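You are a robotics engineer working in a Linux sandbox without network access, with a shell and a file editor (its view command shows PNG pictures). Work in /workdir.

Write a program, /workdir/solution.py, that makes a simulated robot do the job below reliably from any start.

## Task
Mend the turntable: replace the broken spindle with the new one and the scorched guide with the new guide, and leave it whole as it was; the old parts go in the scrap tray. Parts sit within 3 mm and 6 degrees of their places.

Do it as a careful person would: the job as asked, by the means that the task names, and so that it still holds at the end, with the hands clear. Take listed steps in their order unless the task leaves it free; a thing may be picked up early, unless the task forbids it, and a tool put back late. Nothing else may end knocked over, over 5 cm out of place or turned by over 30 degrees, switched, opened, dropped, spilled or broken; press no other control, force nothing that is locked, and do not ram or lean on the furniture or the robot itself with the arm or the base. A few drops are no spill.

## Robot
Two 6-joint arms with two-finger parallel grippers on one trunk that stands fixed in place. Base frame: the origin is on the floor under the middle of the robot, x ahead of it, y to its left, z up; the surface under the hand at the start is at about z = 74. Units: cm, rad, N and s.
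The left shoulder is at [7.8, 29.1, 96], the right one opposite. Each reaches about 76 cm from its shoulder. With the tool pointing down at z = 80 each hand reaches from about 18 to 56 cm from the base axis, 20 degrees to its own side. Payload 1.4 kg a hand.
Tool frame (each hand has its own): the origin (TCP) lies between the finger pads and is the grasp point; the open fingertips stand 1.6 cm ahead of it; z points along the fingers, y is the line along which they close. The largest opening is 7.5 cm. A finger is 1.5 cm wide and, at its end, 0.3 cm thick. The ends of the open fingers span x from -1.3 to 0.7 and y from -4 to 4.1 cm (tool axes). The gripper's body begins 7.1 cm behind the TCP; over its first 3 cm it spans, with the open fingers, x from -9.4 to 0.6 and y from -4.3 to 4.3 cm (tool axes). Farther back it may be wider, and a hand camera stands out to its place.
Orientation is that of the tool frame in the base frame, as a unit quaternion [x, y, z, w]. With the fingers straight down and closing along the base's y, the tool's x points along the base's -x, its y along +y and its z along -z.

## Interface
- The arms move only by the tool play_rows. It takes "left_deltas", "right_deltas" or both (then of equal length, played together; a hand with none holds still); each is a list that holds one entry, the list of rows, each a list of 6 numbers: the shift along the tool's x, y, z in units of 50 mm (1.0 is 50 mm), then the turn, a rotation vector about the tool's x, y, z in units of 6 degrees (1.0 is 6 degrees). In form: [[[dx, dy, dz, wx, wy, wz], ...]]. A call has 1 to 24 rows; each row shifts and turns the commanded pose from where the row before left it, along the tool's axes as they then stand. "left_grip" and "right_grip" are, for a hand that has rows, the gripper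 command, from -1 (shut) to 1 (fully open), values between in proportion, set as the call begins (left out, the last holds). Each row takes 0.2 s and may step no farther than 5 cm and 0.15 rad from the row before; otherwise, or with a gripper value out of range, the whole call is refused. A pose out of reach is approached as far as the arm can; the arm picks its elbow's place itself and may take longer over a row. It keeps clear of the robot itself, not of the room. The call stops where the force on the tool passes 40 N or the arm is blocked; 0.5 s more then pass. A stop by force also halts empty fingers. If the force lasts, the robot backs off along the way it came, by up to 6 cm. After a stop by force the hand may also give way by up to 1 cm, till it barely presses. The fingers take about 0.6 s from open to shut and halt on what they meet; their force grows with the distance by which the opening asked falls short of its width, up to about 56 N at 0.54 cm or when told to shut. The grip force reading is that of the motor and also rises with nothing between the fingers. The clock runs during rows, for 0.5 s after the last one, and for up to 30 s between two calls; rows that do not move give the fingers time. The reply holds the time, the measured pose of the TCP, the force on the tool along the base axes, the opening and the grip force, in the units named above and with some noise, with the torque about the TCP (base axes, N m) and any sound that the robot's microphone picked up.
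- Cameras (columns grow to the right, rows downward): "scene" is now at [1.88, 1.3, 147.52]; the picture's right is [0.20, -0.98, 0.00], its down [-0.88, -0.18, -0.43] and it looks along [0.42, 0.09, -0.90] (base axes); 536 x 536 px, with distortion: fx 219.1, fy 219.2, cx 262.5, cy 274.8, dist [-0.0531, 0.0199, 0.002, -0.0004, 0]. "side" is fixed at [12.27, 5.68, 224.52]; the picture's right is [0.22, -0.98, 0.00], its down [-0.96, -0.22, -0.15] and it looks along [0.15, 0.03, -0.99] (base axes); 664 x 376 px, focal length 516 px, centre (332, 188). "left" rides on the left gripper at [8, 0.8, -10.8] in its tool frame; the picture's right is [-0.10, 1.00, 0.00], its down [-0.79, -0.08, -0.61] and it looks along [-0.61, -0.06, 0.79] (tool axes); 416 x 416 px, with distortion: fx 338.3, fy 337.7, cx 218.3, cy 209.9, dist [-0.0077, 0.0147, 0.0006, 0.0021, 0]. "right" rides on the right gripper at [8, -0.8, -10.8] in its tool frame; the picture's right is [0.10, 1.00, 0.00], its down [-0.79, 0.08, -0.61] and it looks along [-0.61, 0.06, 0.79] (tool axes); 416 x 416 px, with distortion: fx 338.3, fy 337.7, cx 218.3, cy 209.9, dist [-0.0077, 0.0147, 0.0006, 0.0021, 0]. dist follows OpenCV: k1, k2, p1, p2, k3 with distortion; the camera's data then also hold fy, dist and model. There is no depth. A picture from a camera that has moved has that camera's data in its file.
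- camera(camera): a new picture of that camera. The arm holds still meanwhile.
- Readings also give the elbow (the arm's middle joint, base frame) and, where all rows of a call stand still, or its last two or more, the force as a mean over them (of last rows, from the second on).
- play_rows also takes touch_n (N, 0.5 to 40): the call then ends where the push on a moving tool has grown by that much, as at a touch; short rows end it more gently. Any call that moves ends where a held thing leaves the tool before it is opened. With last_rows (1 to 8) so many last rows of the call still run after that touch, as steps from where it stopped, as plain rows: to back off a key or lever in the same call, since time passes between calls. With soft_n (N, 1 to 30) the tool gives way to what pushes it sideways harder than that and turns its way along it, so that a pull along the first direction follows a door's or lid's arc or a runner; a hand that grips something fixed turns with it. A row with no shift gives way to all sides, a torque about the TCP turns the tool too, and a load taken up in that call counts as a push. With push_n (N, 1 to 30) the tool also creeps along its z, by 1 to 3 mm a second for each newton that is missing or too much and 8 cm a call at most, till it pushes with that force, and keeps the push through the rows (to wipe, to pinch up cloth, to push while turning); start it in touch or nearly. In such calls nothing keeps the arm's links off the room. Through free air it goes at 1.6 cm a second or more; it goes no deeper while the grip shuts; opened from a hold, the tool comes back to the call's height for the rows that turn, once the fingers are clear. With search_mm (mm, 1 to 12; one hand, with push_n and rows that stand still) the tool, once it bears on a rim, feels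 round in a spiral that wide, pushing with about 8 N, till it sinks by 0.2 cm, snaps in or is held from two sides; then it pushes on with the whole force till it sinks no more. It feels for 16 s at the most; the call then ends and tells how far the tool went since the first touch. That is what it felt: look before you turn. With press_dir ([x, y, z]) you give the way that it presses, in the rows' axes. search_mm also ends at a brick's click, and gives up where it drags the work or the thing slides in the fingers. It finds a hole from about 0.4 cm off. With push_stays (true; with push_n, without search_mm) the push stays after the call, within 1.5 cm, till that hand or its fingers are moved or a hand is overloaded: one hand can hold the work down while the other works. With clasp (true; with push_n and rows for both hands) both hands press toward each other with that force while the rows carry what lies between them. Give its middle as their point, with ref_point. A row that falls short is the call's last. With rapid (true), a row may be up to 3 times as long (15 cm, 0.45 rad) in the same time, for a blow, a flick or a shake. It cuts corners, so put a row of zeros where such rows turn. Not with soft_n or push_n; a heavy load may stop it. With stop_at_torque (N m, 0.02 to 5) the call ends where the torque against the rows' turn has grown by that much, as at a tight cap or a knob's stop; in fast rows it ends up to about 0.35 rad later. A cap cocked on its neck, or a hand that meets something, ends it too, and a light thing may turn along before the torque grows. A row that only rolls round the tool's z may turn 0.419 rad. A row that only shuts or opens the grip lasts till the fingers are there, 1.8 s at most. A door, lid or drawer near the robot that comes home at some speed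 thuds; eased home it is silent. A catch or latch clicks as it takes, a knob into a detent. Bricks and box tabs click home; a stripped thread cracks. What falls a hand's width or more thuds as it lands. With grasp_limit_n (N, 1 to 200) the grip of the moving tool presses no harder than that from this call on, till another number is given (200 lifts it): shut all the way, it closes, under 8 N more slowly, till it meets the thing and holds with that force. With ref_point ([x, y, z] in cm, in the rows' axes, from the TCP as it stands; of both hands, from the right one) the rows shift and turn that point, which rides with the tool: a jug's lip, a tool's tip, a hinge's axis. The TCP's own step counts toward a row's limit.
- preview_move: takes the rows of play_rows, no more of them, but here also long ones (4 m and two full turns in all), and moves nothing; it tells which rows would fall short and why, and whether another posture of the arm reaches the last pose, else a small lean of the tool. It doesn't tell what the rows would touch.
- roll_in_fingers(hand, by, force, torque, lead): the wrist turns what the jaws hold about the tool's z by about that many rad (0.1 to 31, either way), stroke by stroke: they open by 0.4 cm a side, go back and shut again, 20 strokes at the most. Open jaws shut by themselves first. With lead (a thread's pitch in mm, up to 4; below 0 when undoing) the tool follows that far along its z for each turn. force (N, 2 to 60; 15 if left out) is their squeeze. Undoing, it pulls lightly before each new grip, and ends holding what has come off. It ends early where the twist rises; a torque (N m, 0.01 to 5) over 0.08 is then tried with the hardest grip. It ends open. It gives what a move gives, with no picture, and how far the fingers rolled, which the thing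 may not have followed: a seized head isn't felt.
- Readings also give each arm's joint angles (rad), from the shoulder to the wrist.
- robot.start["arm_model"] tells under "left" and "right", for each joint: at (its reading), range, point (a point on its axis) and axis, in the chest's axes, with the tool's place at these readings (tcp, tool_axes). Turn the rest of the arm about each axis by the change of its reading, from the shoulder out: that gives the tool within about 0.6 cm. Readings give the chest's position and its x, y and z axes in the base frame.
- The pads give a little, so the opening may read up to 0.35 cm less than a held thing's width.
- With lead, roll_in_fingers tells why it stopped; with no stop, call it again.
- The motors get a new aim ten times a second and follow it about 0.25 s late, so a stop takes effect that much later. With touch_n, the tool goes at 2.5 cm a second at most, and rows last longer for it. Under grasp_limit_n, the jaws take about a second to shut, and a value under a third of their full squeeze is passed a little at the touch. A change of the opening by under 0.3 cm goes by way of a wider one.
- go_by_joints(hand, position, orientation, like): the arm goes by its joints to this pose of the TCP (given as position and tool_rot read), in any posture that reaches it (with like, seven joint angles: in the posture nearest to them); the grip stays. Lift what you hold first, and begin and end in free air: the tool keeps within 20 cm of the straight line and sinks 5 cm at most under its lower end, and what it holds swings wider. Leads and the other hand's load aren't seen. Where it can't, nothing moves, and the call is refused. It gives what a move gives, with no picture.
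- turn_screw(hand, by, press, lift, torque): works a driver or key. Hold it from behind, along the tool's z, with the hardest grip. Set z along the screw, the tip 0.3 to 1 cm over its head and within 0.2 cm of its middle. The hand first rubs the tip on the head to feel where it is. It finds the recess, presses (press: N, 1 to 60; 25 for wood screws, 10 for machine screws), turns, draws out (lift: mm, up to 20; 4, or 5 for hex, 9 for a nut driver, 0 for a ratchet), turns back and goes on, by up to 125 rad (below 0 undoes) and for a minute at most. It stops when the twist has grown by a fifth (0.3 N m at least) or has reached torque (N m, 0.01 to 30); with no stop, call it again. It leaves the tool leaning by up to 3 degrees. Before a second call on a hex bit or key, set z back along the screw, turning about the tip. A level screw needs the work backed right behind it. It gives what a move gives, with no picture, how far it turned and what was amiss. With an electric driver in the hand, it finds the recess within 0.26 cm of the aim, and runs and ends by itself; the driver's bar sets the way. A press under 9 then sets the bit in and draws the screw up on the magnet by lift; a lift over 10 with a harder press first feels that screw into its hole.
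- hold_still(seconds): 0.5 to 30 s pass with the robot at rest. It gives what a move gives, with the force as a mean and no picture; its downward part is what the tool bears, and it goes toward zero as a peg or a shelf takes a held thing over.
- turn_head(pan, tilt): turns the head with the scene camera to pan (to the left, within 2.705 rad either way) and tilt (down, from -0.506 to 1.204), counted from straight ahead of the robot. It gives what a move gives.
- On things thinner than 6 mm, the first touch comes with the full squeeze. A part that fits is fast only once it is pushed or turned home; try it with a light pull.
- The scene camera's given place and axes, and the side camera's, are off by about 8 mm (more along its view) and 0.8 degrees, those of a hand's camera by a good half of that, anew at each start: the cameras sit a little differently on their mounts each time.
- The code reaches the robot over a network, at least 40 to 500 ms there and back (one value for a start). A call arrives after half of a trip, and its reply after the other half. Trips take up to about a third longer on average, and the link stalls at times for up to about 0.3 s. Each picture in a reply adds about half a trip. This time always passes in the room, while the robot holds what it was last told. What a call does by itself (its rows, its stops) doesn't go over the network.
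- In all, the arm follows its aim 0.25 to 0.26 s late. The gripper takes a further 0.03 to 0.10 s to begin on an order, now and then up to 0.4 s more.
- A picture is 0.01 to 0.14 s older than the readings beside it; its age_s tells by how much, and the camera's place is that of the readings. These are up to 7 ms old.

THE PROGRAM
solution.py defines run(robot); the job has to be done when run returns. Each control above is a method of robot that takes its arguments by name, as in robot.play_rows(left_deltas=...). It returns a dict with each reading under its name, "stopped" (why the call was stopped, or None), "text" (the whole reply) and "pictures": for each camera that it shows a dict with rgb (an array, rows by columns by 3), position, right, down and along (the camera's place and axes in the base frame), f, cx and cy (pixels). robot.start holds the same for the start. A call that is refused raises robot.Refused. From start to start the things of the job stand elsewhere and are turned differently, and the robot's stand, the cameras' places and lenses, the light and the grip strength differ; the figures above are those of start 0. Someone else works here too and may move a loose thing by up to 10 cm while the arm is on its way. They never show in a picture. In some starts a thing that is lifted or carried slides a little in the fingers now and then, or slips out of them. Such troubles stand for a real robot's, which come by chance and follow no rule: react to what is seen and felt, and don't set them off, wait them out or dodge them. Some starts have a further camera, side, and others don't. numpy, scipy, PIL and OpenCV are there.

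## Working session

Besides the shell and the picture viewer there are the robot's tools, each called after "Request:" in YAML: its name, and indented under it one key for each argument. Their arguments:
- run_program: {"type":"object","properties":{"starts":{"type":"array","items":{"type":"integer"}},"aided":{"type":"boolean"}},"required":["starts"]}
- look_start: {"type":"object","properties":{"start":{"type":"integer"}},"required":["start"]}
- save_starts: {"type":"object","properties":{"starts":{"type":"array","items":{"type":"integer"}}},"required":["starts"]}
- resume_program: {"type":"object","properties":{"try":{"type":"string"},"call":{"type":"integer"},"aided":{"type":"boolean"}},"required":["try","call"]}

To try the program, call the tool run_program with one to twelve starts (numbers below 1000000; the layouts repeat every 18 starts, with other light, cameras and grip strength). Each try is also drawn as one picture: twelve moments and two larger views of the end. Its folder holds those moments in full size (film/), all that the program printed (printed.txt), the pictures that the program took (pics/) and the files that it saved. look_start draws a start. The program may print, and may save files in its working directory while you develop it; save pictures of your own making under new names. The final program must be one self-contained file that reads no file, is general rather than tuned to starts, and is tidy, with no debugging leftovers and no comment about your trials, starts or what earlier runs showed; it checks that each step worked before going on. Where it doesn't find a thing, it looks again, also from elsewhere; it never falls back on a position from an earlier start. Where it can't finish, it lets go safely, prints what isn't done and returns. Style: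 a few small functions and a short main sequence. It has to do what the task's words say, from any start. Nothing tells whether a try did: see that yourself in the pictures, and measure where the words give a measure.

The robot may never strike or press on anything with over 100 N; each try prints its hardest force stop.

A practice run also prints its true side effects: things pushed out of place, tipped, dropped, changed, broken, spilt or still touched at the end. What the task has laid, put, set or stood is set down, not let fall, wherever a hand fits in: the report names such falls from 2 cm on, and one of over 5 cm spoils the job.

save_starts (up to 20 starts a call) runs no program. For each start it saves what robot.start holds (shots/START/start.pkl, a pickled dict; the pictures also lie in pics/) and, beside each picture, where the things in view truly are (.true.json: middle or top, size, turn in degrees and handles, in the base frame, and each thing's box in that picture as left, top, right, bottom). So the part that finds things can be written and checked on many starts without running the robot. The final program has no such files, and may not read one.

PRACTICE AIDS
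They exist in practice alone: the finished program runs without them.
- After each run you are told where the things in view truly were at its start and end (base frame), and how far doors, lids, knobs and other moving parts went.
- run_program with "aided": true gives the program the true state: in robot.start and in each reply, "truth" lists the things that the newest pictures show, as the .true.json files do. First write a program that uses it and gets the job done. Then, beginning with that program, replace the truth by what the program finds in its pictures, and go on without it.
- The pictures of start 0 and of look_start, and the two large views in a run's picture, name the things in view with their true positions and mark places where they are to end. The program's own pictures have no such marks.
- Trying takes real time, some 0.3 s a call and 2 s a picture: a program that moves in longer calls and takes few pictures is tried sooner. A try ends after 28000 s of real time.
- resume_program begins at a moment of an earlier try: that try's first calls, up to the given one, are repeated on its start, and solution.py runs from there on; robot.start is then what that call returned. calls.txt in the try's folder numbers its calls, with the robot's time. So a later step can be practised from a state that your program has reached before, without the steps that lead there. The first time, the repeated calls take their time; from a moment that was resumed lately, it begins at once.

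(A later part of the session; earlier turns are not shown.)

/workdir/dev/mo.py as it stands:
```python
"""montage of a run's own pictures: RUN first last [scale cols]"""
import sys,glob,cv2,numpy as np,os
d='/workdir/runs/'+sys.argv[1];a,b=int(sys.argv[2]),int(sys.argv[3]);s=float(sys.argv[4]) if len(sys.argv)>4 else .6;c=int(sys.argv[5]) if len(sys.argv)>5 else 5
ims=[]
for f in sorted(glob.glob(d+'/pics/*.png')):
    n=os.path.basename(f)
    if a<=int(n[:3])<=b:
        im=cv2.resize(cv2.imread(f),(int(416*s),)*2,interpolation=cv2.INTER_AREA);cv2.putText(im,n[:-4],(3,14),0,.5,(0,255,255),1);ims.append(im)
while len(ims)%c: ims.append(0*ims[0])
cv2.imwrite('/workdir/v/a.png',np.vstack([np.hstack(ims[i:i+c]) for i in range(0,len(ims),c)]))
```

Request:
run_program:
  starts: [310047,310049,310050,310051,310052,310053,310054,310055,310056,310057,310058,310059]

```text
start 310047: the program ran to its end; ended at 542 s after 301 calls; force stops 0; side effects: none; picture: runs/101_start310047/film.png
truly, at the start (base frame, cm): new guide middle [50.5, 33.9, 74.7], turned -65.0 degrees; glass platter middle [48.0, 3.0, 81.1], turned -90.0 degrees; new spindle middle [36.1, -31.6, 75.4], turned 5.0 degrees; scrap top [54.5, -29.0, 74.4], turned -90.0 degrees; drilled block middle [36.5, -22.0, 74.8], turned -90.0 degrees; third new guide wheel middle [42.6, 34.6, 74.7], turned to -0.0 degrees (shut 0.0, open 360.0); scrap tray middle [54.5, -29.0, 75.5], turned -90.0 degrees; second new guide wheel middle [55.2, 40.4, 74.7], turned to -0.0 degrees (shut 0.0, open 360.0)
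truly, at the end (base frame, cm): new guide middle [48.1, 2.9, 79.2], turned -40.0 degrees; glass platter middle [48.2, 2.9, 81.1], turned -89.0 degrees; new spindle middle [48.0, 2.8, 79.0], turned -90.0 degrees; broken spindle middle [55.5, -29.4, 75.8], turned -93.0 degrees; scorched guide middle [55.0, -28.7, 75.1], turned -45.0 degrees; scrap top [54.5, -29.0, 74.4], turned -90.0 degrees; third scorched guide wheel middle [47.3, -30.8, 75.1], turned to -10.6 degrees (shut 0.0, open 360.0); drilled block middle [36.5, -22.0, 74.8], turned -90.0 degrees; scrap tray middle [54.5, -29.0, 75.5], turned -90.0 degrees; first scorched guide wheel middle [60.7, -34.4, 75.1], turned to 4.8 degrees (shut 0.0, open 360.0); second scorched guide wheel middle [57.1, -21.0, 75.1], turned to 3.7 degrees (shut 0.0, open 360.0)
truly, parts that move: third new guide wheel turns from 0 (shut) to 360 (open) degrees: -0 at the start, -1.1 to -0 on the way, -1.1 at the end; second new guide wheel turns from 0 (shut) to 360 (open) degrees: -0 at the start, -0.8 to -0 on the way, -0.8 at the end; first new guide wheel turns from 0 (shut) to 360 (open) degrees: -0 at the start, -0 to 0.2 on the way, 0.2 at the end; third scorched guide wheel turns from 0 (shut) to 360 (open) degrees: -11.1 at the start, -11.1 to -10.6 on the way, -10.6 at the end; first scorched guide wheel turns from 0 (shut) to 360 (open) degrees: -1.6 at the start, -1.6 to 4.8 on the way, 4.8 at the end; second scorched guide wheel turns from 0 (shut) to 360 (open) degrees: 6.4 at the start, 3.7 to 8.6 on the way, 3.7 at the end
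The turntable is mended.

start 310049: the program ran to its end; ended at 548 s after 280 calls; force stops 0; side effects: none; picture: runs/101_start310049/film.png
truly, at the start (base frame, cm): new guide middle [36.5, 46.1, 74.7], turned -64.0 degrees; glass platter middle [43.0, 13.0, 81.1], turned -90.0 degrees; new spindle middle [29.5, -10.4, 75.4], turned -122.0 degrees; scrap top [49.5, -19.0, 74.4], turned -90.0 degrees; drilled block middle [28.6, -14.9, 74.8], turned -85.0 degrees; first new guide wheel middle [39.9, 38.9, 74.7], turned to -0.0 degrees (shut 0.0, open 360.0); scrap tray middle [49.5, -19.0, 75.5], turned -90.0 degrees
truly, at the end (base frame, cm): new guide middle [42.9, 12.8, 79.2], turned -40.0 degrees; glass platter middle [43.0, 12.8, 81.1], turned -89.0 degrees; new spindle middle [43.0, 12.8, 79.0], turned -91.0 degrees; broken spindle middle [50.2, -18.6, 75.8], turned -89.0 degrees; scorched guide middle [50.0, -18.6, 75.1], turned -45.0 degrees; scrap top [49.5, -19.0, 74.4], turned -90.0 degrees; third scorched guide wheel middle [42.2, -20.7, 75.1], turned to -17.3 degrees (shut 0.0, open 360.0); drilled block middle [28.6, -14.9, 74.8], turned -85.0 degrees; scrap tray middle [49.5, -19.0, 75.5], turned -90.0 degrees; first scorched guide wheel middle [55.6, -24.3, 75.1], turned to 3.4 degrees (shut 0.0, open 360.0); second scorched guide wheel middle [52.1, -10.9, 75.1], turned to 6.9 degrees (shut 0.0, open 360.0)
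truly, parts that move: first new guide wheel turns from 0 (shut) to 360 (open) degrees: -0 at the start, -0 to 1.3 on the way, 1.3 at the end; third new guide wheel turns from 0 (shut) to 360 (open) degrees: -0 at the start, -0.7 to -0 on the way, -0.7 at the end; second new guide wheel turns from 0 (shut) to 360 (open) degrees: -0 at the start, -0.3 to -0 on the way, -0.3 at the end; first scorched guide wheel turns from 0 (shut) to 360 (open) degrees: 1.2 at the start, 1.2 to 3.4 on the way, 3.4 at the end; third scorched guide wheel turns from 0 (shut) to 360 (open) degrees: -16.6 at the start, -17.3 to -16.6 on the way, -17.3 at the end; second scorched guide wheel turns from 0 (shut) to 360 (open) degrees: 3.2 at the start, 3.2 to 7 on the way, 6.9 at the end
The turntable is mended.

start 310050: the program ran to its end; ended at 570 s after 303 calls; force stops 0; side effects: none; picture: runs/101_start310050/film.png
truly, at the start (base frame, cm): new guide middle [32.1, 41.1, 74.7], turned -68.0 degrees; glass platter middle [38.0, 8.0, 81.1], turned -90.0 degrees; new spindle middle [25.0, -9.6, 75.4], turned 23.0 degrees; scrap top [44.5, -24.0, 74.4], turned -90.0 degrees; drilled block middle [26.5, -17.0, 74.8], turned -90.0 degrees; first new guide wheel middle [35.2, 33.7, 74.7], turned to 0.0 degrees (shut 0.0, open 360.0); scrap tray middle [44.5, -24.0, 75.5], turned -90.0 degrees; leaflet middle [70.8, 14.5, 87.3], turned -103.0 degrees
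truly, at the end (base frame, cm): new guide middle [38.0, 8.1, 79.2], turned -40.0 degrees; glass platter middle [38.0, 8.1, 81.1], turned -90.0 degrees; new spindle middle [38.0, 7.8, 79.0], turned -90.0 degrees; broken spindle middle [45.3, -24.4, 75.8], turned -94.0 degrees; scorched guide middle [44.9, -23.8, 75.1], turned -45.0 degrees; scrap top [44.5, -24.0, 74.4], turned -90.0 degrees; third scorched guide wheel middle [37.2, -25.9, 75.1], turned to -3.9 degrees (shut 0.0, open 360.0); scrap tray middle [44.5, -24.0, 75.5], turned -90.0 degrees; first scorched guide wheel middle [50.6, -29.4, 75.1], turned to 2.5 degrees (shut 0.0, open 360.0); drilled block middle [26.5, -17.0, 74.8], turned -90.0 degrees; second scorched guide wheel middle [47.0, -16.1, 75.1], turned to -4.3 degrees (shut 0.0, open 360.0)
truly, parts that move: first new guide wheel turns from 0 (shut) to 360 (open) degrees: 0 at the start, 0 to 0.5 on the way, 0.5 at the end; second new guide wheel turns from 0 (shut) to 360 (open) degrees: -0 at the start, -1.8 to -0 on the way, -1.8 at the end; third scorched guide wheel turns from 0 (shut) to 360 (open) degrees: -1.1 at the start, -3.9 to -1.1 on the way, -3.9 at the end; first scorched guide wheel turns from 0 (shut) to 360 (open) degrees: 2.5 at the start, 2.5 to 2.5 on the way, 2.5 at the end; second scorched guide wheel turns from 0 (shut) to 360 (open) degrees: -2.9 at the start, -4.3 to -2.9 on the way, -4.3 at the end; third new guide wheel turns from 0 (shut) to 360 (open) degrees: -0 at the start, -0 to 1.3 on the way, 1.2 at the end
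The turntable is mended.

start 310051: the program ran to its end; ended at 576 s after 288 calls; force stops 0; side effects: none; picture: runs/101_start310051/film.png
truly, at the start (base frame, cm): new guide middle [35.4, 44.6, 74.7], turned -94.0 degrees; glass platter middle [38.0, 13.0, 81.1], turned -90.0 degrees; new spindle middle [25.9, -21.1, 75.4], turned -16.0 degrees; scorched guide middle [38.0, 13.0, 79.2], turned -40.0 degrees; scrap top [44.5, -19.0, 74.4], turned -90.0 degrees; drilled block middle [26.5, -12.0, 74.8], turned -90.0 degrees; first new guide wheel middle [34.8, 36.7, 74.7], turned to -0.0 degrees (shut 0.0, open 360.0); scrap tray middle [44.5, -19.0, 75.5], turned -90.0 degrees
truly, at the end (base frame, cm): new guide middle [37.9, 13.0, 79.2], turned -40.0 degrees; glass platter middle [37.9, 13.1, 81.1], turned -88.0 degrees; new spindle middle [38.0, 12.8, 79.0], turned -90.0 degrees; broken spindle middle [45.0, -19.1, 75.8], turned -89.0 degrees; scorched guide middle [45.0, -19.0, 75.1], turned -45.0 degrees; scrap top [44.5, -19.0, 74.4], turned -90.0 degrees; third scorched guide wheel middle [37.3, -21.1, 75.1], turned to -8.9 degrees (shut 0.0, open 360.0); first scorched guide wheel middle [50.7, -24.7, 75.1], turned to 2.8 degrees (shut 0.0, open 360.0); scrap tray middle [44.5, -19.0, 75.5], turned -90.0 degrees; drilled block middle [26.5, -12.0, 74.8], turned -90.0 degrees; second scorched guide wheel middle [47.1, -11.3, 75.1], turned to -0.6 degrees (shut 0.0, open 360.0)
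truly, parts that move: first new guide wheel turns from 0 (shut) to 360 (open) degrees: -0 at the start, -1.5 to -0 on the way, -0.9 at the end; second new guide wheel turns from 0 (shut) to 360 (open) degrees: -0 at the start, -0.2 to -0 on the way, -0.2 at the end; third new guide wheel turns from 0 (shut) to 360 (open) degrees: -0 at the start, -0.2 to -0 on the way, -0.2 at the end; third scorched guide wheel turns from 0 (shut) to 360 (open) degrees: -10.1 at the start, -11.5 to -8.9 on the way, -8.9 at the end; second scorched guide wheel turns from 0 (shut) to 360 (open) degrees: 2 at the start, -0.6 to 2 on the way, -0.6 at the end; first scorched guide wheel turns from 0 (shut) to 360 (open) degrees: 2 at the start, 2 to 3.8 on the way, 2.8 at the end
The turntable is mended.

start 310052: the program ran to its end; ended at 604 s after 336 calls; force stops 0; side effects: none; picture: runs/101_start310052/film.png
truly, at the start (base frame, cm): new guide middle [41.9, 36.5, 74.7], turned -67.0 degrees; glass platter middle [48.0, 3.0, 81.1], turned -90.0 degrees; new spindle middle [34.4, -19.8, 75.4], turned -156.0 degrees; scrap top [54.5, -29.0, 74.4], turned -90.0 degrees; drilled block middle [38.1, -22.5, 74.8], turned -89.0 degrees; first new guide wheel middle [45.0, 29.1, 74.7], turned to 0.0 degrees (shut 0.0, open 360.0); scrap tray middle [54.5, -29.0, 75.5], turned -90.0 degrees
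truly, at the end (base frame, cm): new guide middle [48.0, 3.0, 79.2], turned -40.0 degrees; glass platter middle [48.1, 3.0, 81.1], turned -89.0 degrees; new spindle middle [48.0, 2.8, 79.0], turned -90.0 degrees; broken spindle middle [55.4, -28.8, 75.8], turned -88.0 degrees; scorched guide middle [55.0, -28.8, 75.1], turned -45.0 degrees; scrap top [54.5, -29.0, 74.4], turned -90.0 degrees; third scorched guide wheel middle [47.2, -30.9, 75.1], turned to -0.5 degrees (shut 0.0, open 360.0); drilled block middle [38.1, -22.5, 74.8], turned -89.0 degrees; scrap tray middle [54.5, -29.0, 75.5], turned -90.0 degrees; first scorched guide wheel middle [60.6, -34.5, 75.1], turned to -1.9 degrees (shut 0.0, open 360.0); second scorched guide wheel middle [57.0, -21.1, 75.1], turned to -21.8 degrees (shut 0.0, open 360.0)
truly, parts that move: first new guide wheel turns from 0 (shut) to 360 (open) degrees: 0 at the start, -1.4 to 0.1 on the way, 0.1 at the end; third new guide wheel turns from 0 (shut) to 360 (open) degrees: -0 at the start, -0 to 1.8 on the way, 1.8 at the end; second new guide wheel turns from 0 (shut) to 360 (open) degrees: -0 at the start, -4.5 to -0 on the way, -3 at the end; third scorched guide wheel turns from 0 (shut) to 360 (open) degrees: -1 at the start, -1 to -0.5 on the way, -0.5 at the end; first scorched guide wheel turns from 0 (shut) to 360 (open) degrees: -2.9 at the start, -3.1 to -1.3 on the way, -1.9 at the end; second scorched guide wheel turns from 0 (shut) to 360 (open) degrees: -13.6 at the start, -21.8 to -13.6 on the way, -21.8 at the end
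The turntable is mended.

start 310053: the program ran to its end; ended at 623 s after 298 calls; force stops 0; side effects: none; picture: runs/101_start310053/film.png
truly, at the start (base frame, cm): new guide middle [42.5, 36.9, 74.7], turned -68.0 degrees; glass platter middle [43.0, 3.0, 81.1], turned -90.0 degrees; new spindle middle [28.1, -14.2, 75.4], turned -11.0 degrees; scrap top [49.5, -29.0, 74.4], turned -90.0 degrees; drilled block middle [31.5, -22.0, 74.8], turned -90.0 degrees; first new guide wheel middle [45.5, 29.4, 74.7], turned to -0.0 degrees (shut 0.0, open 360.0); scrap tray middle [49.5, -29.0, 75.5], turned -90.0 degrees
truly, at the end (base frame, cm): new guide middle [43.0, 3.1, 79.2], turned -40.0 degrees; glass platter middle [42.9, 3.2, 81.1], turned -89.0 degrees; new spindle middle [43.0, 2.8, 79.0], turned -90.0 degrees; broken spindle middle [50.1, -29.4, 75.8], turned -94.0 degrees; scorched guide middle [50.3, -28.8, 75.1], turned -45.0 degrees; scrap top [49.5, -29.0, 74.4], turned -90.0 degrees; third scorched guide wheel middle [42.5, -30.9, 75.1], turned to 10.3 degrees (shut 0.0, open 360.0); drilled block middle [31.5, -22.0, 74.8], turned -90.0 degrees; scrap tray middle [49.5, -29.0, 75.5], turned -90.0 degrees; first scorched guide wheel middle [55.9, -34.5, 75.1], turned to -1.8 degrees (shut 0.0, open 360.0); second scorched guide wheel middle [52.3, -21.1, 75.1], turned to -11.1 degrees (shut 0.0, open 360.0)
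truly, parts that move: first new guide wheel turns from 0 (shut) to 360 (open) degrees: -0 at the start, -0.2 to 0.7 on the way, 0.7 at the end; third new guide wheel turns from 0 (shut) to 360 (open) degrees: -0 at the start, -0 to 0.4 on the way, 0.4 at the end; second new guide wheel turns from 0 (shut) to 360 (open) degrees: -0 at the start, -2.2 to -0 on the way, -2.1 at the end; third scorched guide wheel turns from 0 (shut) to 360 (open) degrees: 11.5 at the start, 10.3 to 11.5 on the way, 10.3 at the end; first scorched guide wheel turns from 0 (shut) to 360 (open) degrees: -1.8 at the start, -1.8 to -1.8 on the way, -1.8 at the end; second scorched guide wheel turns from 0 (shut) to 360 (open) degrees: -19.6 at the start, -19.6 to -11.1 on the way, -11.1 at the end
The turntable is mended.

start 310054: the program ran to its end; ended at 685 s after 344 calls; force stops 0; side effects: none; picture: runs/101_start310054/film.png
truly, at the start (base frame, cm): new guide middle [52.1, 22.5, 74.7], turned -71.0 degrees; glass platter middle [48.0, -7.0, 81.1], turned -90.0 degrees; new spindle middle [31.6, -26.2, 75.4], turned -121.0 degrees; scrap top [54.5, -39.0, 74.4], turned -90.0 degrees; drilled block middle [36.5, -32.0, 74.8], turned -90.0 degrees; third new guide wheel middle [44.2, 24.1, 74.7], turned to -0.0 degrees (shut 0.0, open 360.0); first new guide wheel middle [54.6, 14.9, 74.7], turned to -0.0 degrees (shut 0.0, open 360.0); scrap tray middle [54.5, -39.0, 75.5], turned -90.0 degrees
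truly, at the end (base frame, cm): new guide middle [48.0, -7.0, 79.2], turned -40.0 degrees; glass platter middle [47.9, -7.0, 81.1], turned -89.0 degrees; new spindle middle [48.0, -7.2, 79.0], turned -90.0 degrees; broken spindle middle [55.3, -39.0, 75.8], turned -93.0 degrees; scorched guide middle [54.9, -38.7, 75.1], turned -45.0 degrees; scrap top [54.5, -39.0, 74.4], turned -90.0 degrees; drilled block middle [36.5, -32.0, 74.8], turned -90.0 degrees; third scorched guide wheel middle [47.2, -40.8, 75.1], turned to 11.7 degrees (shut 0.0, open 360.0); scrap tray middle [54.5, -39.0, 75.5], turned -90.0 degrees; second scorched guide wheel middle [56.9, -30.9, 75.1], turned to -12.0 degrees (shut 0.0, open 360.0); first scorched guide wheel middle [60.6, -44.3, 75.1], turned to -1.5 degrees (shut 0.0, open 360.0)
truly, parts that move: third new guide wheel turns from 0 (shut) to 360 (open) degrees: -0 at the start, -0 to 1.1 on the way, 1.1 at the end; first new guide wheel turns from 0 (shut) to 360 (open) degrees: -0 at the start, -0.1 to -0 on the way, -0.1 at the end; second new guide wheel turns from 0 (shut) to 360 (open) degrees: -0 at the start, -10.5 to -0 on the way, -6.6 at the end; third scorched guide wheel turns from 0 (shut) to 360 (open) degrees: 10.7 at the start, 10.7 to 11.7 on the way, 11.7 at the end; second scorched guide wheel turns from 0 (shut) to 360 (open) degrees: -10.9 at the start, -12 to -10.9 on the way, -12 at the end; first scorched guide wheel turns from 0 (shut) to 360 (open) degrees: -1.5 at the start, -1.5 to -1.5 on the way, -1.5 at the end
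The turntable is mended.

start 310055: the program ran to its end; ended at 789 s after 364 calls; force stops 0; side effects: none; picture: runs/101_start310055/film.png
truly, at the start (base frame, cm): new guide middle [36.1, 29.0, 74.7], turned -84.0 degrees; glass platter middle [33.0, -2.0, 81.1], turned -90.0 degrees; new spindle middle [21.3, -32.5, 75.4], turned 146.0 degrees; scrap top [39.5, -34.0, 74.4], turned -90.0 degrees; drilled block middle [21.5, -27.0, 74.8], turned -90.0 degrees; scrap tray middle [39.5, -34.0, 75.5], turned -90.0 degrees; first new guide wheel middle [36.9, 21.1, 74.7], turned to 0.0 degrees (shut 0.0, open 360.0); leaflet middle [66.4, 1.4, 87.3], turned -84.0 degrees
truly, at the end (base frame, cm): new guide middle [32.8, -1.9, 79.2], turned -40.0 degrees; glass platter middle [32.9, -1.9, 81.1], turned -89.0 degrees; new spindle middle [33.0, -2.2, 79.0], turned -90.0 degrees; broken spindle middle [39.7, -34.2, 75.8], turned -93.0 degrees; scorched guide middle [39.8, -33.8, 75.1], turned -45.0 degrees; scrap top [39.5, -34.0, 74.4], turned -90.0 degrees; third scorched guide wheel middle [32.1, -35.8, 75.1], turned to 0.7 degrees (shut 0.0, open 360.0); scrap tray middle [39.5, -34.0, 75.5], turned -90.0 degrees; first scorched guide wheel middle [45.5, -39.4, 75.1], turned to 2.0 degrees (shut 0.0, open 360.0); drilled block middle [21.5, -27.0, 74.8], turned -90.0 degrees; second scorched guide wheel middle [41.9, -26.0, 75.1], turned to 2.3 degrees (shut 0.0, open 360.0)
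truly, parts that move: first new guide wheel turns from 0 (shut) to 360 (open) degrees: 0 at the start, -4.7 to 0 on the way, -3.3 at the end; third new guide wheel turns from 0 (shut) to 360 (open) degrees: -0 at the start, -1.8 to -0 on the way, -1.7 at the end; second new guide wheel turns from 0 (shut) to 360 (open) degrees: -0 at the start, -5.3 to -0 on the way, -5.3 at the end; third scorched guide wheel turns from 0 (shut) to 360 (open) degrees: -1.8 at the start, -1.8 to 0.7 on the way, 0.7 at the end; first scorched guide wheel turns from 0 (shut) to 360 (open) degrees: -0.2 at the start, -0.2 to 2 on the way, 2 at the end; second scorched guide wheel turns from 0 (shut) to 360 (open) degrees: 0.8 at the start, 0.2 to 2.3 on the way, 2.3 at the end
new guide: it is not between the fingers; trying again
The turntable is mended.

start 310056: the program ran to its end; ended at 621 s after 315 calls; force stops 0; side effects: none; picture: runs/101_start310056/film.png
truly, at the start (base frame, cm): new guide middle [44.3, 31.7, 74.7], turned -80.0 degrees; glass platter middle [43.0, -2.0, 81.1], turned -90.0 degrees; new spindle middle [24.8, -23.4, 75.4], turned 97.0 degrees; scorched guide middle [43.0, -2.0, 79.2], turned -40.0 degrees; scrap top [49.5, -34.0, 74.4], turned -90.0 degrees; drilled block middle [31.5, -27.0, 74.8], turned -90.0 degrees; scrap tray middle [49.5, -34.0, 75.5], turned -90.0 degrees; first new guide wheel middle [45.7, 23.8, 74.7], turned to 0.0 degrees (shut 0.0, open 360.0)
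truly, at the end (base frame, cm): new guide middle [42.9, -2.0, 79.2], turned -40.0 degrees; glass platter middle [42.9, -2.0, 81.1], turned -90.0 degrees; new spindle middle [43.0, -2.2, 79.0], turned -91.0 degrees; broken spindle middle [50.3, -34.5, 75.8], turned -92.0 degrees; scorched guide middle [50.1, -33.9, 75.1], turned -45.0 degrees; scrap top [49.5, -34.0, 74.4], turned -90.0 degrees; third scorched guide wheel middle [42.4, -36.0, 75.1], turned to -7.0 degrees (shut 0.0, open 360.0); drilled block middle [31.5, -27.0, 74.8], turned -90.0 degrees; scrap tray middle [49.5, -34.0, 75.5], turned -90.0 degrees; first scorched guide wheel middle [55.8, -39.5, 75.1], turned to 12.2 degrees (shut 0.0, open 360.0); second scorched guide wheel middle [52.1, -26.1, 75.1], turned to -8.3 degrees (shut 0.0, open 360.0)
truly, parts that move: first new guide wheel turns from 0 (shut) to 360 (open) degrees: 0 at the start, -1.2 to 0 on the way, -0.5 at the end; third new guide wheel turns from 0 (shut) to 360 (open) degrees: -0 at the start, -0 to 0.7 on the way, 0.7 at the end; second new guide wheel turns from 0 (shut) to 360 (open) degrees: -0 at the start, -0.6 to -0 on the way, -0.1 at the end; third scorched guide wheel turns from 0 (shut) to 360 (open) degrees: -7 at the start, -7 to -7 on the way, -7 at the end; first scorched guide wheel turns from 0 (shut) to 360 (open) degrees: 4.1 at the start, 4.1 to 12.2 on the way, 12.2 at the end; second scorched guide wheel turns from 0 (shut) to 360 (open) degrees: -10.8 at the start, -11 to -8.3 on the way, -8.3 at the end
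scorched guide: it is not between the fingers; trying again
The turntable is mended.

start 310057: the program ran to its end; ended at 675 s after 309 calls; force stops 0; side effects: none; picture: runs/101_start310057/film.png
truly, at the start (base frame, cm): new guide middle [43.3, 41.2, 74.7], turned -71.0 degrees; glass platter middle [43.0, 13.0, 81.1], turned -90.0 degrees; new spindle middle [33.7, -23.4, 75.4], turned 0.0 degrees; scrap top [49.5, -19.0, 74.4], turned -90.0 degrees; drilled block middle [31.5, -12.0, 74.8], turned -90.0 degrees; third new guide wheel middle [35.4, 42.8, 74.7], turned to -0.0 degrees (shut 0.0, open 360.0); second new guide wheel middle [48.5, 47.3, 74.7], turned to -0.0 degrees (shut 0.0, open 360.0); scrap tray middle [49.5, -19.0, 75.5], turned -90.0 degrees
truly, at the end (base frame, cm): new guide middle [43.0, 13.1, 79.2], turned -40.0 degrees; glass platter middle [42.8, 13.0, 81.1], turned -90.0 degrees; new spindle middle [43.0, 12.8, 79.0], turned -90.0 degrees; scorched guide middle [50.0, -18.9, 75.1], turned -45.0 degrees; scrap top [49.5, -19.0, 74.4], turned -90.0 degrees; scrap tray middle [49.5, -19.0, 75.5], turned -90.0 degrees; first scorched guide wheel middle [55.6, -24.6, 75.1], turned to 21.4 degrees (shut 0.0, open 360.0); drilled block middle [31.5, -12.0, 74.8], turned -90.0 degrees; second scorched guide wheel middle [52.1, -11.2, 75.1], turned to -1.8 degrees (shut 0.0, open 360.0)
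truly, parts that move: third new guide wheel turns from 0 (shut) to 360 (open) degrees: -0 at the start, -0 to 2.7 on the way, 2.7 at the end; second new guide wheel turns from 0 (shut) to 360 (open) degrees: -0 at the start, -1 to -0 on the way, -0.9 at the end; first new guide wheel turns from 0 (shut) to 360 (open) degrees: -0 at the start, -0 to 0.7 on the way, 0.7 at the end; third scorched guide wheel turns from 0 (shut) to 360 (open) degrees: -1.7 at the start, -2.5 to -1.7 on the way, -2.4 at the end; first scorched guide wheel turns from 0 (shut) to 360 (open) degrees: 8.5 at the start, 8.5 to 21.4 on the way, 21.4 at the end; second scorched guide wheel turns from 0 (shut) to 360 (open) degrees: -12.4 at the start, -12.4 to -1.8 on the way, -1.8 at the end
The turntable is mended.

start 310058: the program ran to its end; ended at 643 s after 329 calls; force stops 0; side effects: none; picture: runs/101_start310058/film.png
truly, at the start (base frame, cm): new guide middle [44.6, 26.1, 74.7], turned -39.0 degrees; glass platter middle [38.0, -7.0, 81.1], turned -90.0 degrees; new spindle middle [25.4, -26.6, 75.4], turned -170.0 degrees; scrap top [44.5, -39.0, 74.4], turned -90.0 degrees; drilled block middle [26.5, -32.0, 74.8], turned -90.0 degrees; scrap tray middle [44.5, -39.0, 75.5], turned -90.0 degrees; third new guide wheel middle [37.2, 23.2, 74.7], turned to -0.0 degrees (shut 0.0, open 360.0)
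truly, at the end (base frame, cm): new guide middle [37.8, -7.0, 79.2], turned -39.0 degrees; glass platter middle [38.0, -6.9, 81.1], turned -89.0 degrees; new spindle middle [38.0, -7.2, 79.0], turned -90.0 degrees; broken spindle middle [45.7, -39.4, 75.8], turned -93.0 degrees; scorched guide middle [45.1, -38.8, 75.1], turned -45.0 degrees; scrap top [44.5, -39.0, 74.4], turned -90.0 degrees; third scorched guide wheel middle [37.3, -40.9, 75.1], turned to -17.5 degrees (shut 0.0, open 360.0); drilled block middle [26.5, -32.0, 74.8], turned -90.0 degrees; scrap tray middle [44.5, -39.0, 75.5], turned -90.0 degrees; second scorched guide wheel middle [47.1, -31.0, 75.1], turned to -2.1 degrees (shut 0.0, open 360.0); first scorched guide wheel middle [50.7, -44.4, 75.1], turned to 4.8 degrees (shut 0.0, open 360.0)
truly, parts that move: third new guide wheel turns from 0 (shut) to 360 (open) degrees: -0 at the start, -0 to 1.4 on the way, 1.4 at the end; first new guide wheel turns from 0 (shut) to 360 (open) degrees: 0 at the start, 0 to 1.1 on the way, 1.1 at the end; second new guide wheel turns from 0 (shut) to 360 (open) degrees: -0 at the start, -5.6 to -0 on the way, -5.6 at the end; third scorched guide wheel turns from 0 (shut) to 360 (open) degrees: -19.2 at the start, -19.2 to -17.5 on the way, -17.5 at the end; second scorched guide wheel turns from 0 (shut) to 360 (open) degrees: -3.4 at the start, -4.6 to -2.1 on the way, -2.1 at the end; first scorched guide wheel turns from 0 (shut) to 360 (open) degrees: 4.8 at the start, 4.8 to 4.8 on the way, 4.8 at the end
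The turntable is mended.

start 310059: the program ran to its end; ended at 776 s after 342 calls; force stops 0; side effects: none; picture: runs/101_start310059/film.png
truly, at the start (base frame, cm): new guide middle [44.1, 22.2, 74.7], turned -64.0 degrees; glass platter middle [43.0, -7.0, 81.1], turned -90.0 degrees; new spindle middle [31.1, -40.5, 75.4], turned -85.0 degrees; scrap top [49.5, -39.0, 74.4], turned -90.0 degrees; drilled block middle [31.5, -32.0, 74.8], turned -90.0 degrees; third new guide wheel middle [36.1, 22.7, 74.7], turned to -0.0 degrees (shut 0.0, open 360.0); scrap tray middle [49.5, -39.0, 75.5], turned -90.0 degrees; second new guide wheel middle [48.6, 28.8, 74.7], turned to -0.0 degrees (shut 0.0, open 360.0)
truly, at the end (base frame, cm): new guide middle [42.9, -7.0, 79.2], turned -40.0 degrees; glass platter middle [43.0, -7.2, 81.1], turned -91.0 degrees; new spindle middle [43.0, -7.2, 79.0], turned -90.0 degrees; broken spindle middle [50.4, -39.1, 75.8], turned -92.0 degrees; scorched guide middle [50.1, -38.5, 75.1], turned -45.0 degrees; scrap top [49.5, -39.0, 74.4], turned -90.0 degrees; third scorched guide wheel middle [42.4, -40.5, 75.1], turned to 3.5 degrees (shut 0.0, open 360.0); drilled block middle [31.5, -32.0, 74.8], turned -90.0 degrees; scrap tray middle [49.5, -39.0, 75.5], turned -90.0 degrees; second scorched guide wheel middle [52.3, -30.8, 75.1], turned to -5.4 degrees (shut 0.0, open 360.0); first scorched guide wheel middle [55.8, -44.2, 75.1], turned to 3.3 degrees (shut 0.0, open 360.0)
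truly, parts that move: third new guide wheel turns from 0 (shut) to 360 (open) degrees: -0 at the start, -0.7 to 0.9 on the way, -0.7 at the end; second new guide wheel turns from 0 (shut) to 360 (open) degrees: -0 at the start, -0.7 to 1.7 on the way, 1.6 at the end; first new guide wheel turns from 0 (shut) to 360 (open) degrees: -0 at the start, -4 to -0 on the way, -1.3 at the end; third scorched guide wheel turns from 0 (shut) to 360 (open) degrees: 0.2 at the start, 0.2 to 3.5 on the way, 3.5 at the end; second scorched guide wheel turns from 0 (shut) to 360 (open) degrees: -4.9 at the start, -5.5 to -3.5 on the way, -5.4 at the end; first scorched guide wheel turns from 0 (shut) to 360 (open) degrees: 3.1 at the start, 3.1 to 3.3 on the way, 3.3 at the end
The turntable is mended.
```

```bash
cd /workdir && cmp solution.py dev/final_101.py && echo same && ls runs/101_start310057 && cat runs/101_start310057/printed.txt | tail -30 && ls runs/101_start310057/film && ls runs/101_start310057/pics | grep png | tail -20
```

```text
same
calls.txt
film
film.png
pics
printed.txt
solution.py
The turntable is mended.
00_0s.png
01_25s.png
02_60s.png
03_86s.png
04_109s.png
05_160s.png
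06_202s.png
07_290s.png
08_364s.png
09_450s.png
10_617s.png
11_675s.png
246_left.png
252_left.png
256_right.png
266_left.png
275_right.png
282_right.png
286_left.png
290_right.png
309_right.png
318_right.png
325_right.png
334_right.png
336_right.png
339_left.png
342_left.png
345_left.png
350_right.png
353_right.png
355_right.png
357_right.png
```

View /workdir/runs/101_start310057/film.png

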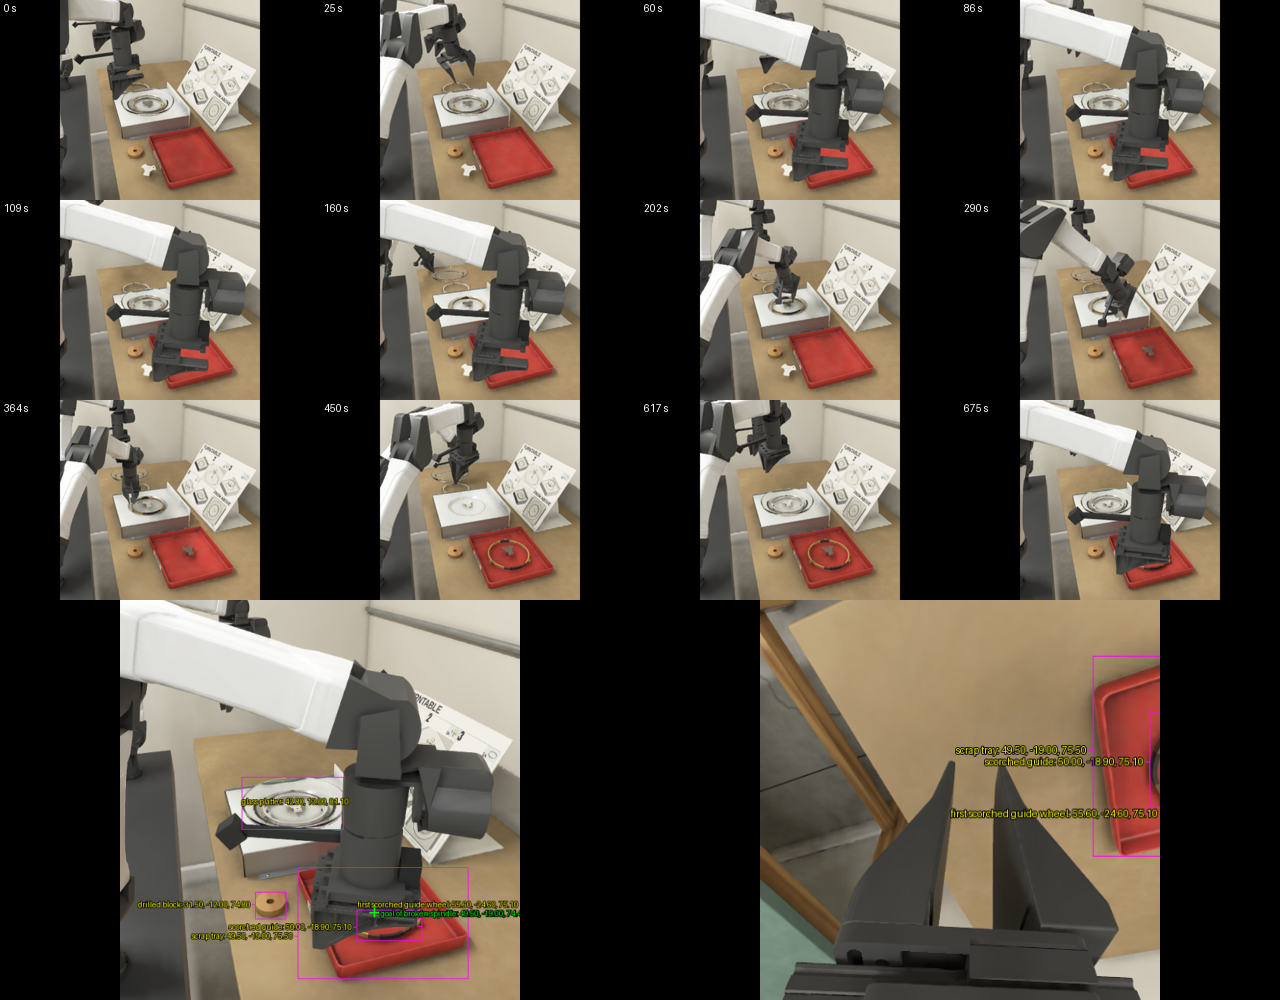

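```bash
cd /workdir && python dev/mo.py 101_start310057 334 357; cmp solution.py dev/final_101.py && echo same
```

```text
same
```

View /workdir/v/a.png

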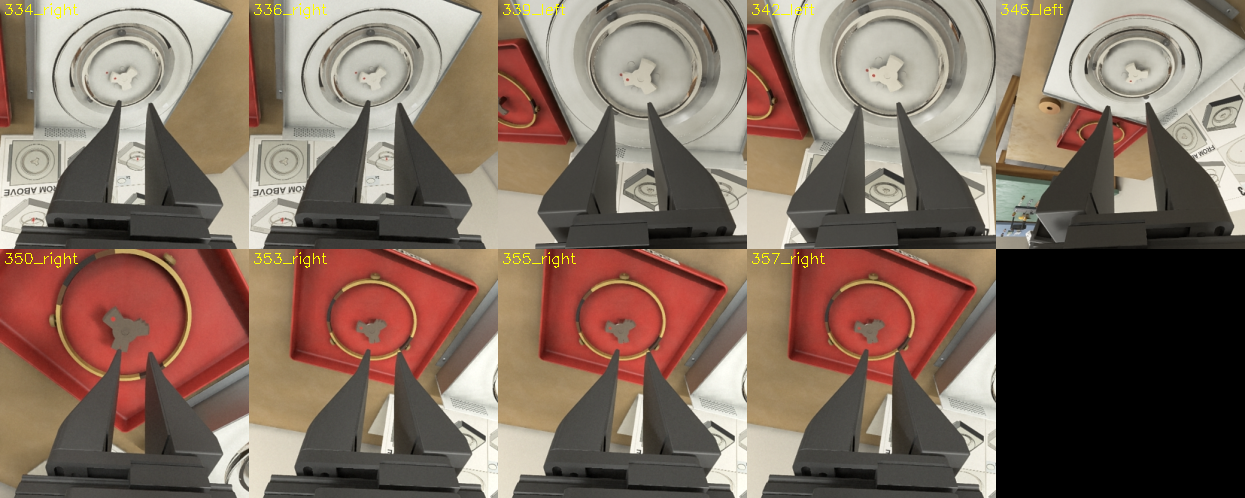

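```bash
cd /workdir && for s in 310055 310056; do echo == $s; cat runs/101_start$s/printed.txt; wc -l runs/101_start$s/calls.txt; done; head -5 runs/101_start310055/calls.txt | cut -c1-300; grep -n "between the fingers" solution.py
```

```text
== 310055
new guide: it is not between the fingers; trying again
The turntable is mended.
364 runs/101_start310055/calls.txt
== 310056
scorched guide: it is not between the fingers; trying again
The turntable is mended.
315 runs/101_start310056/calls.txt
1 1.0 s play_rows
2 1.5 s camera
3 2.9 s play_rows
4 3.4 s camera
5 7.0 s play_rows
1242:        """The sloping rim wedges between the fingers: the wider they stay, the lower its far side hangs."""
1546:        need(self.holds(), "it is not between the fingers")
```

```bash
cd /workdir && for s in 310055 310056; do echo == $s; ls runs/101_start$s/pics | grep png | tr '\n' ' '; echo; done; cat dev/mo.py
```

```text
== 310055
000_left.png 000_right.png 000_scene.png 000_side.png 002_left.png 004_right.png 009_left.png 015_right.png 019_right.png 023_right.png 027_right.png 031_right.png 033_right.png 037_right.png 042_right.png 048_left.png 051_left.png 055_left.png 060_left.png 066_right.png 069_left.png 073_left.png 099_left.png 103_right.png 106_right.png 110_right.png 114_right.png 119_right.png 125_right.png 129_right.png 137_right.png 141_right.png 144_right.png 149_right.png 153_right.png 159_right.png 163_right.png 172_right.png 181_right.png 200_right.png 205_right.png 208_right.png 213_right.png 217_right.png 221_right.png 223_right.png 232_right.png 234_right.png 237_right.png 241_right.png 246_right.png 252_right.png 257_right.png 264_right.png 266_right.png 271_left.png 274_left.png 277_left.png 281_right.png 286_left.png 289_left.png 295_left.png 306_left.png 309_right.png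 314_left.png 318_left.png 323_left.png 328_right.png 333_left.png 341_right.png 348_right.png 352_left.png 355_right.png 372_right.png 381_right.png 386_right.png 395_right.png 397_right.png 400_left.png 404_right.png 407_right.png 409_right.png 411_right.png 
== 310056
000_left.png 000_right.png 000_scene.png 000_side.png 002_left.png 004_right.png 009_left.png 015_right.png 018_right.png 022_right.png 026_right.png 030_right.png 032_right.png 039_left.png 043_left.png 047_left.png 051_left.png 057_right.png 060_left.png 064_left.png 089_left.png 092_right.png 096_right.png 099_right.png 104_right.png 109_right.png 115_right.png 119_right.png 128_right.png 131_right.png 134_right.png 140_right.png 144_right.png 149_right.png 154_right.png 165_right.png 171_right.png 181_right.png 183_right.png 187_right.png 192_right.png 197_right.png 203_right.png 212_right.png 215_right.png 220_right.png 224_right.png 229_right.png 233_right.png 240_right.png 242_right.png 247_left.png 250_left.png 253_left.png 256_right.png 261_left.png 265_left.png 272_left.png 277_right.png 285_left.png 287_right.png 294_right.png 298_left.png 301_right.png 314_right.png 319_right.png 327_right.png 341_right.png 343_right.png 347_left.png 353_right.png 356_right.png 358_right.png 360_right.png 
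"""montage of a run's own pictures: RUN first last [scale cols]"""
import sys,glob,cv2,numpy as np,os
d='/workdir/runs/'+sys.argv[1];a,b=int(sys.argv[2]),int(sys.argv[3]);s=float(sys.argv[4]) if len(sys.argv)>4 else .6;c=int(sys.argv[5]) if len(sys.argv)>5 else 5
ims=[]
for f in sorted(glob.glob(d+'/pics/*.png')):
    n=os.path.basename(f)
    if a<=int(n[:3])<=b:
        im=cv2.resize(cv2.imread(f),(int(416*s),)*2,interpolation=cv2.INTER_AREA);cv2.putText(im,n[:-4],(3,14),0,.5,(0,255,255),1);ims.append(im)
while len(ims)%c: ims.append(0*ims[0])
cv2.imwrite('/workdir/v/a.png',np.vstack([np.hstack(ims[i:i+c]) for i in range(0,len(ims),c)]))
```

```bash
cd /workdir && cmp solution.py dev/final_101.py && echo same && sed -n 1530,1556p solution.py && python dev/mo.py 101_start310055 271 333 0.6 5 && cp v/a.png v/c55.png && python dev/mo.py 101_start310056 183 242 0.6 5 && cp v/a.png v/c56.png
```

```text
same

    def __init__(self, bench, part, plan):
        self.bench, self.part, self.plan = bench, part, plan
        self.origin, self.droop, self.begun = part.pose, 0.0, False
        self.arm, self.grasp, self.goal = plan
        self.helper, self.free_trim = bench.other(self.arm), self.arm.trim
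        self.lift, self.watchers = part.lift, [self.arm if role == "holder" else self.helper for role in part.watchers]
        if self.grasp.cost >= MAKESHIFT_COST:
            self.lift, self.watchers = part.lift + 2.5, []

    def holds(self):
        least, most = self.grasp.widths
        return self.part.holder is self.arm and least < self.arm.opening < most and self.arm.squeeze > 8

    def check(self):
        """Makes sure that the part is still held, and follows how it hangs."""
        need(self.holds(), "it is not between the fingers")
        part, tool, before = self.part, self.grasp.tool, self.droop
        self.droop = -np.sign(tool[:2, 1] @ tool[:2, 3]) * part.droop(self.arm.opening)
        part.anchor = shift(PAD) @ turn("x", self.droop - before) @ shift(-PAD) @ part.anchor

    def post_helper(self):
        bench, helper = self.bench, self.helper
        posts = islice(watching_posts(bench, self.part, self.plan), 6 if helper in self.watchers else 0)
        if any(near(helper.pose, post, 0.01, 0.1) or bench.travel(helper, post) for post in posts):
            bench.see_hub(bench.look(helper))
        else:
```

View /workdir/v/c55.png

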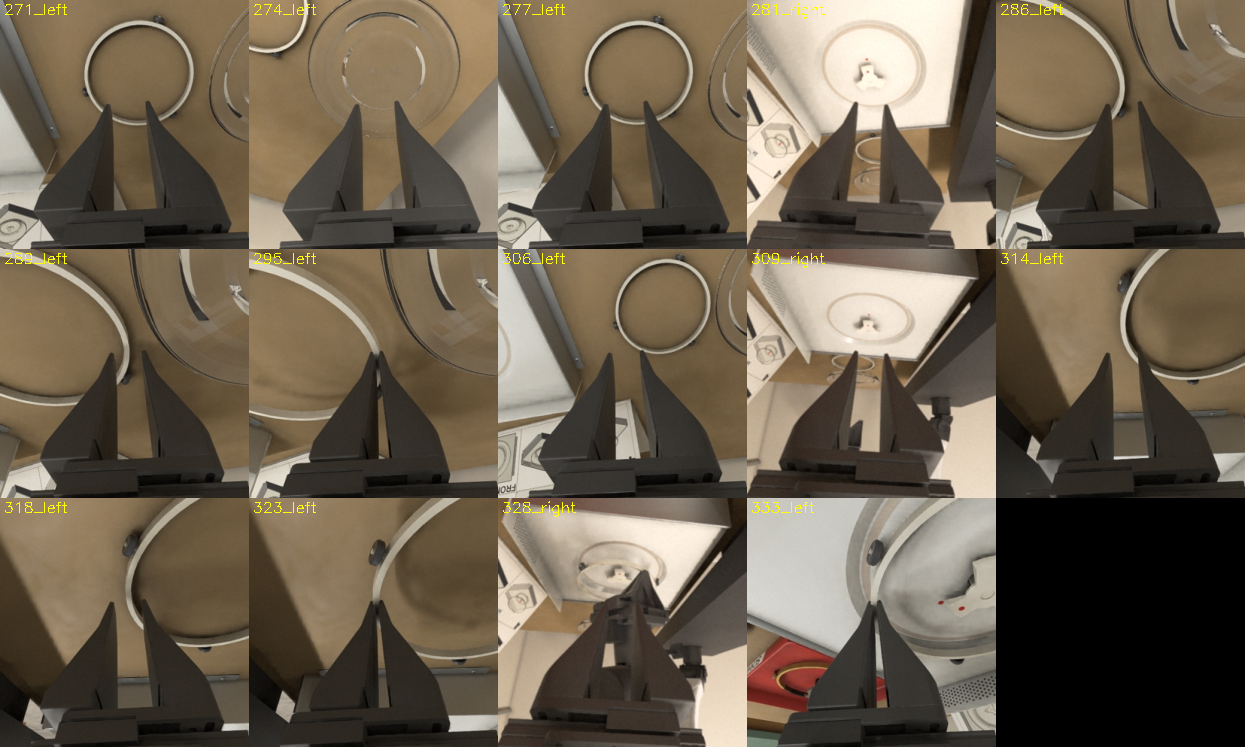

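View /workdir/v/c56.png

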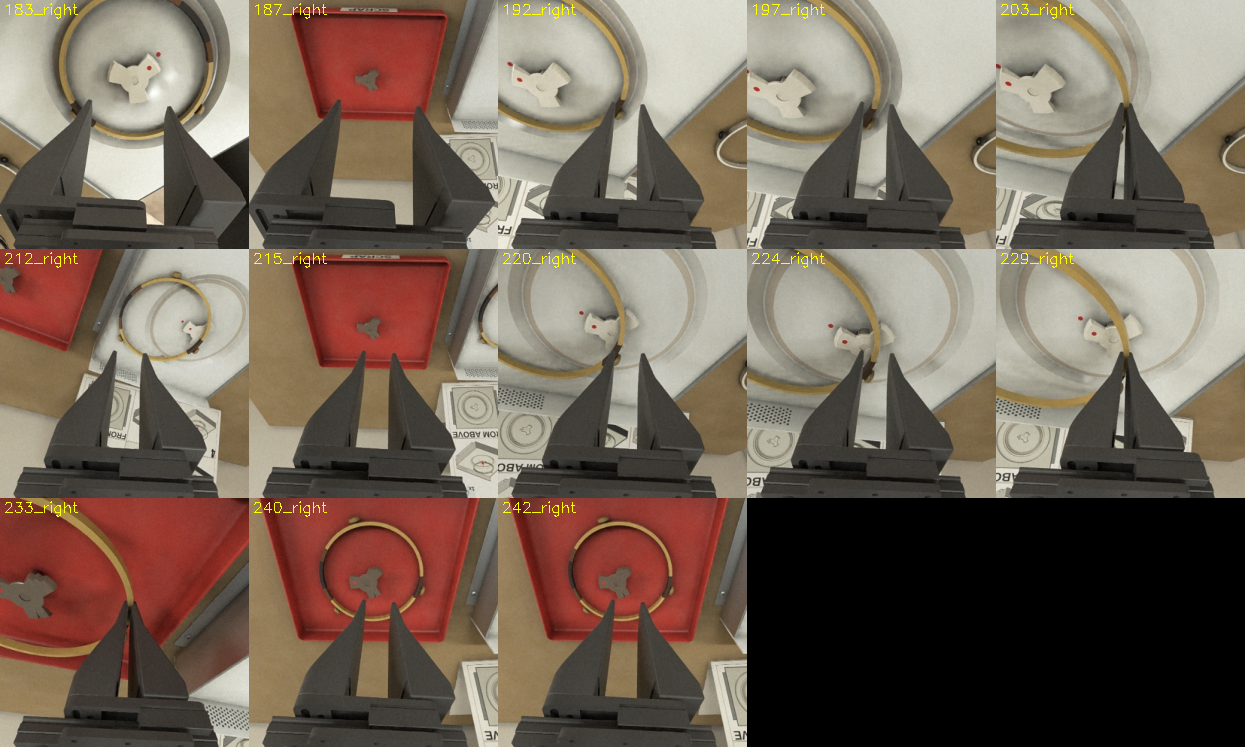

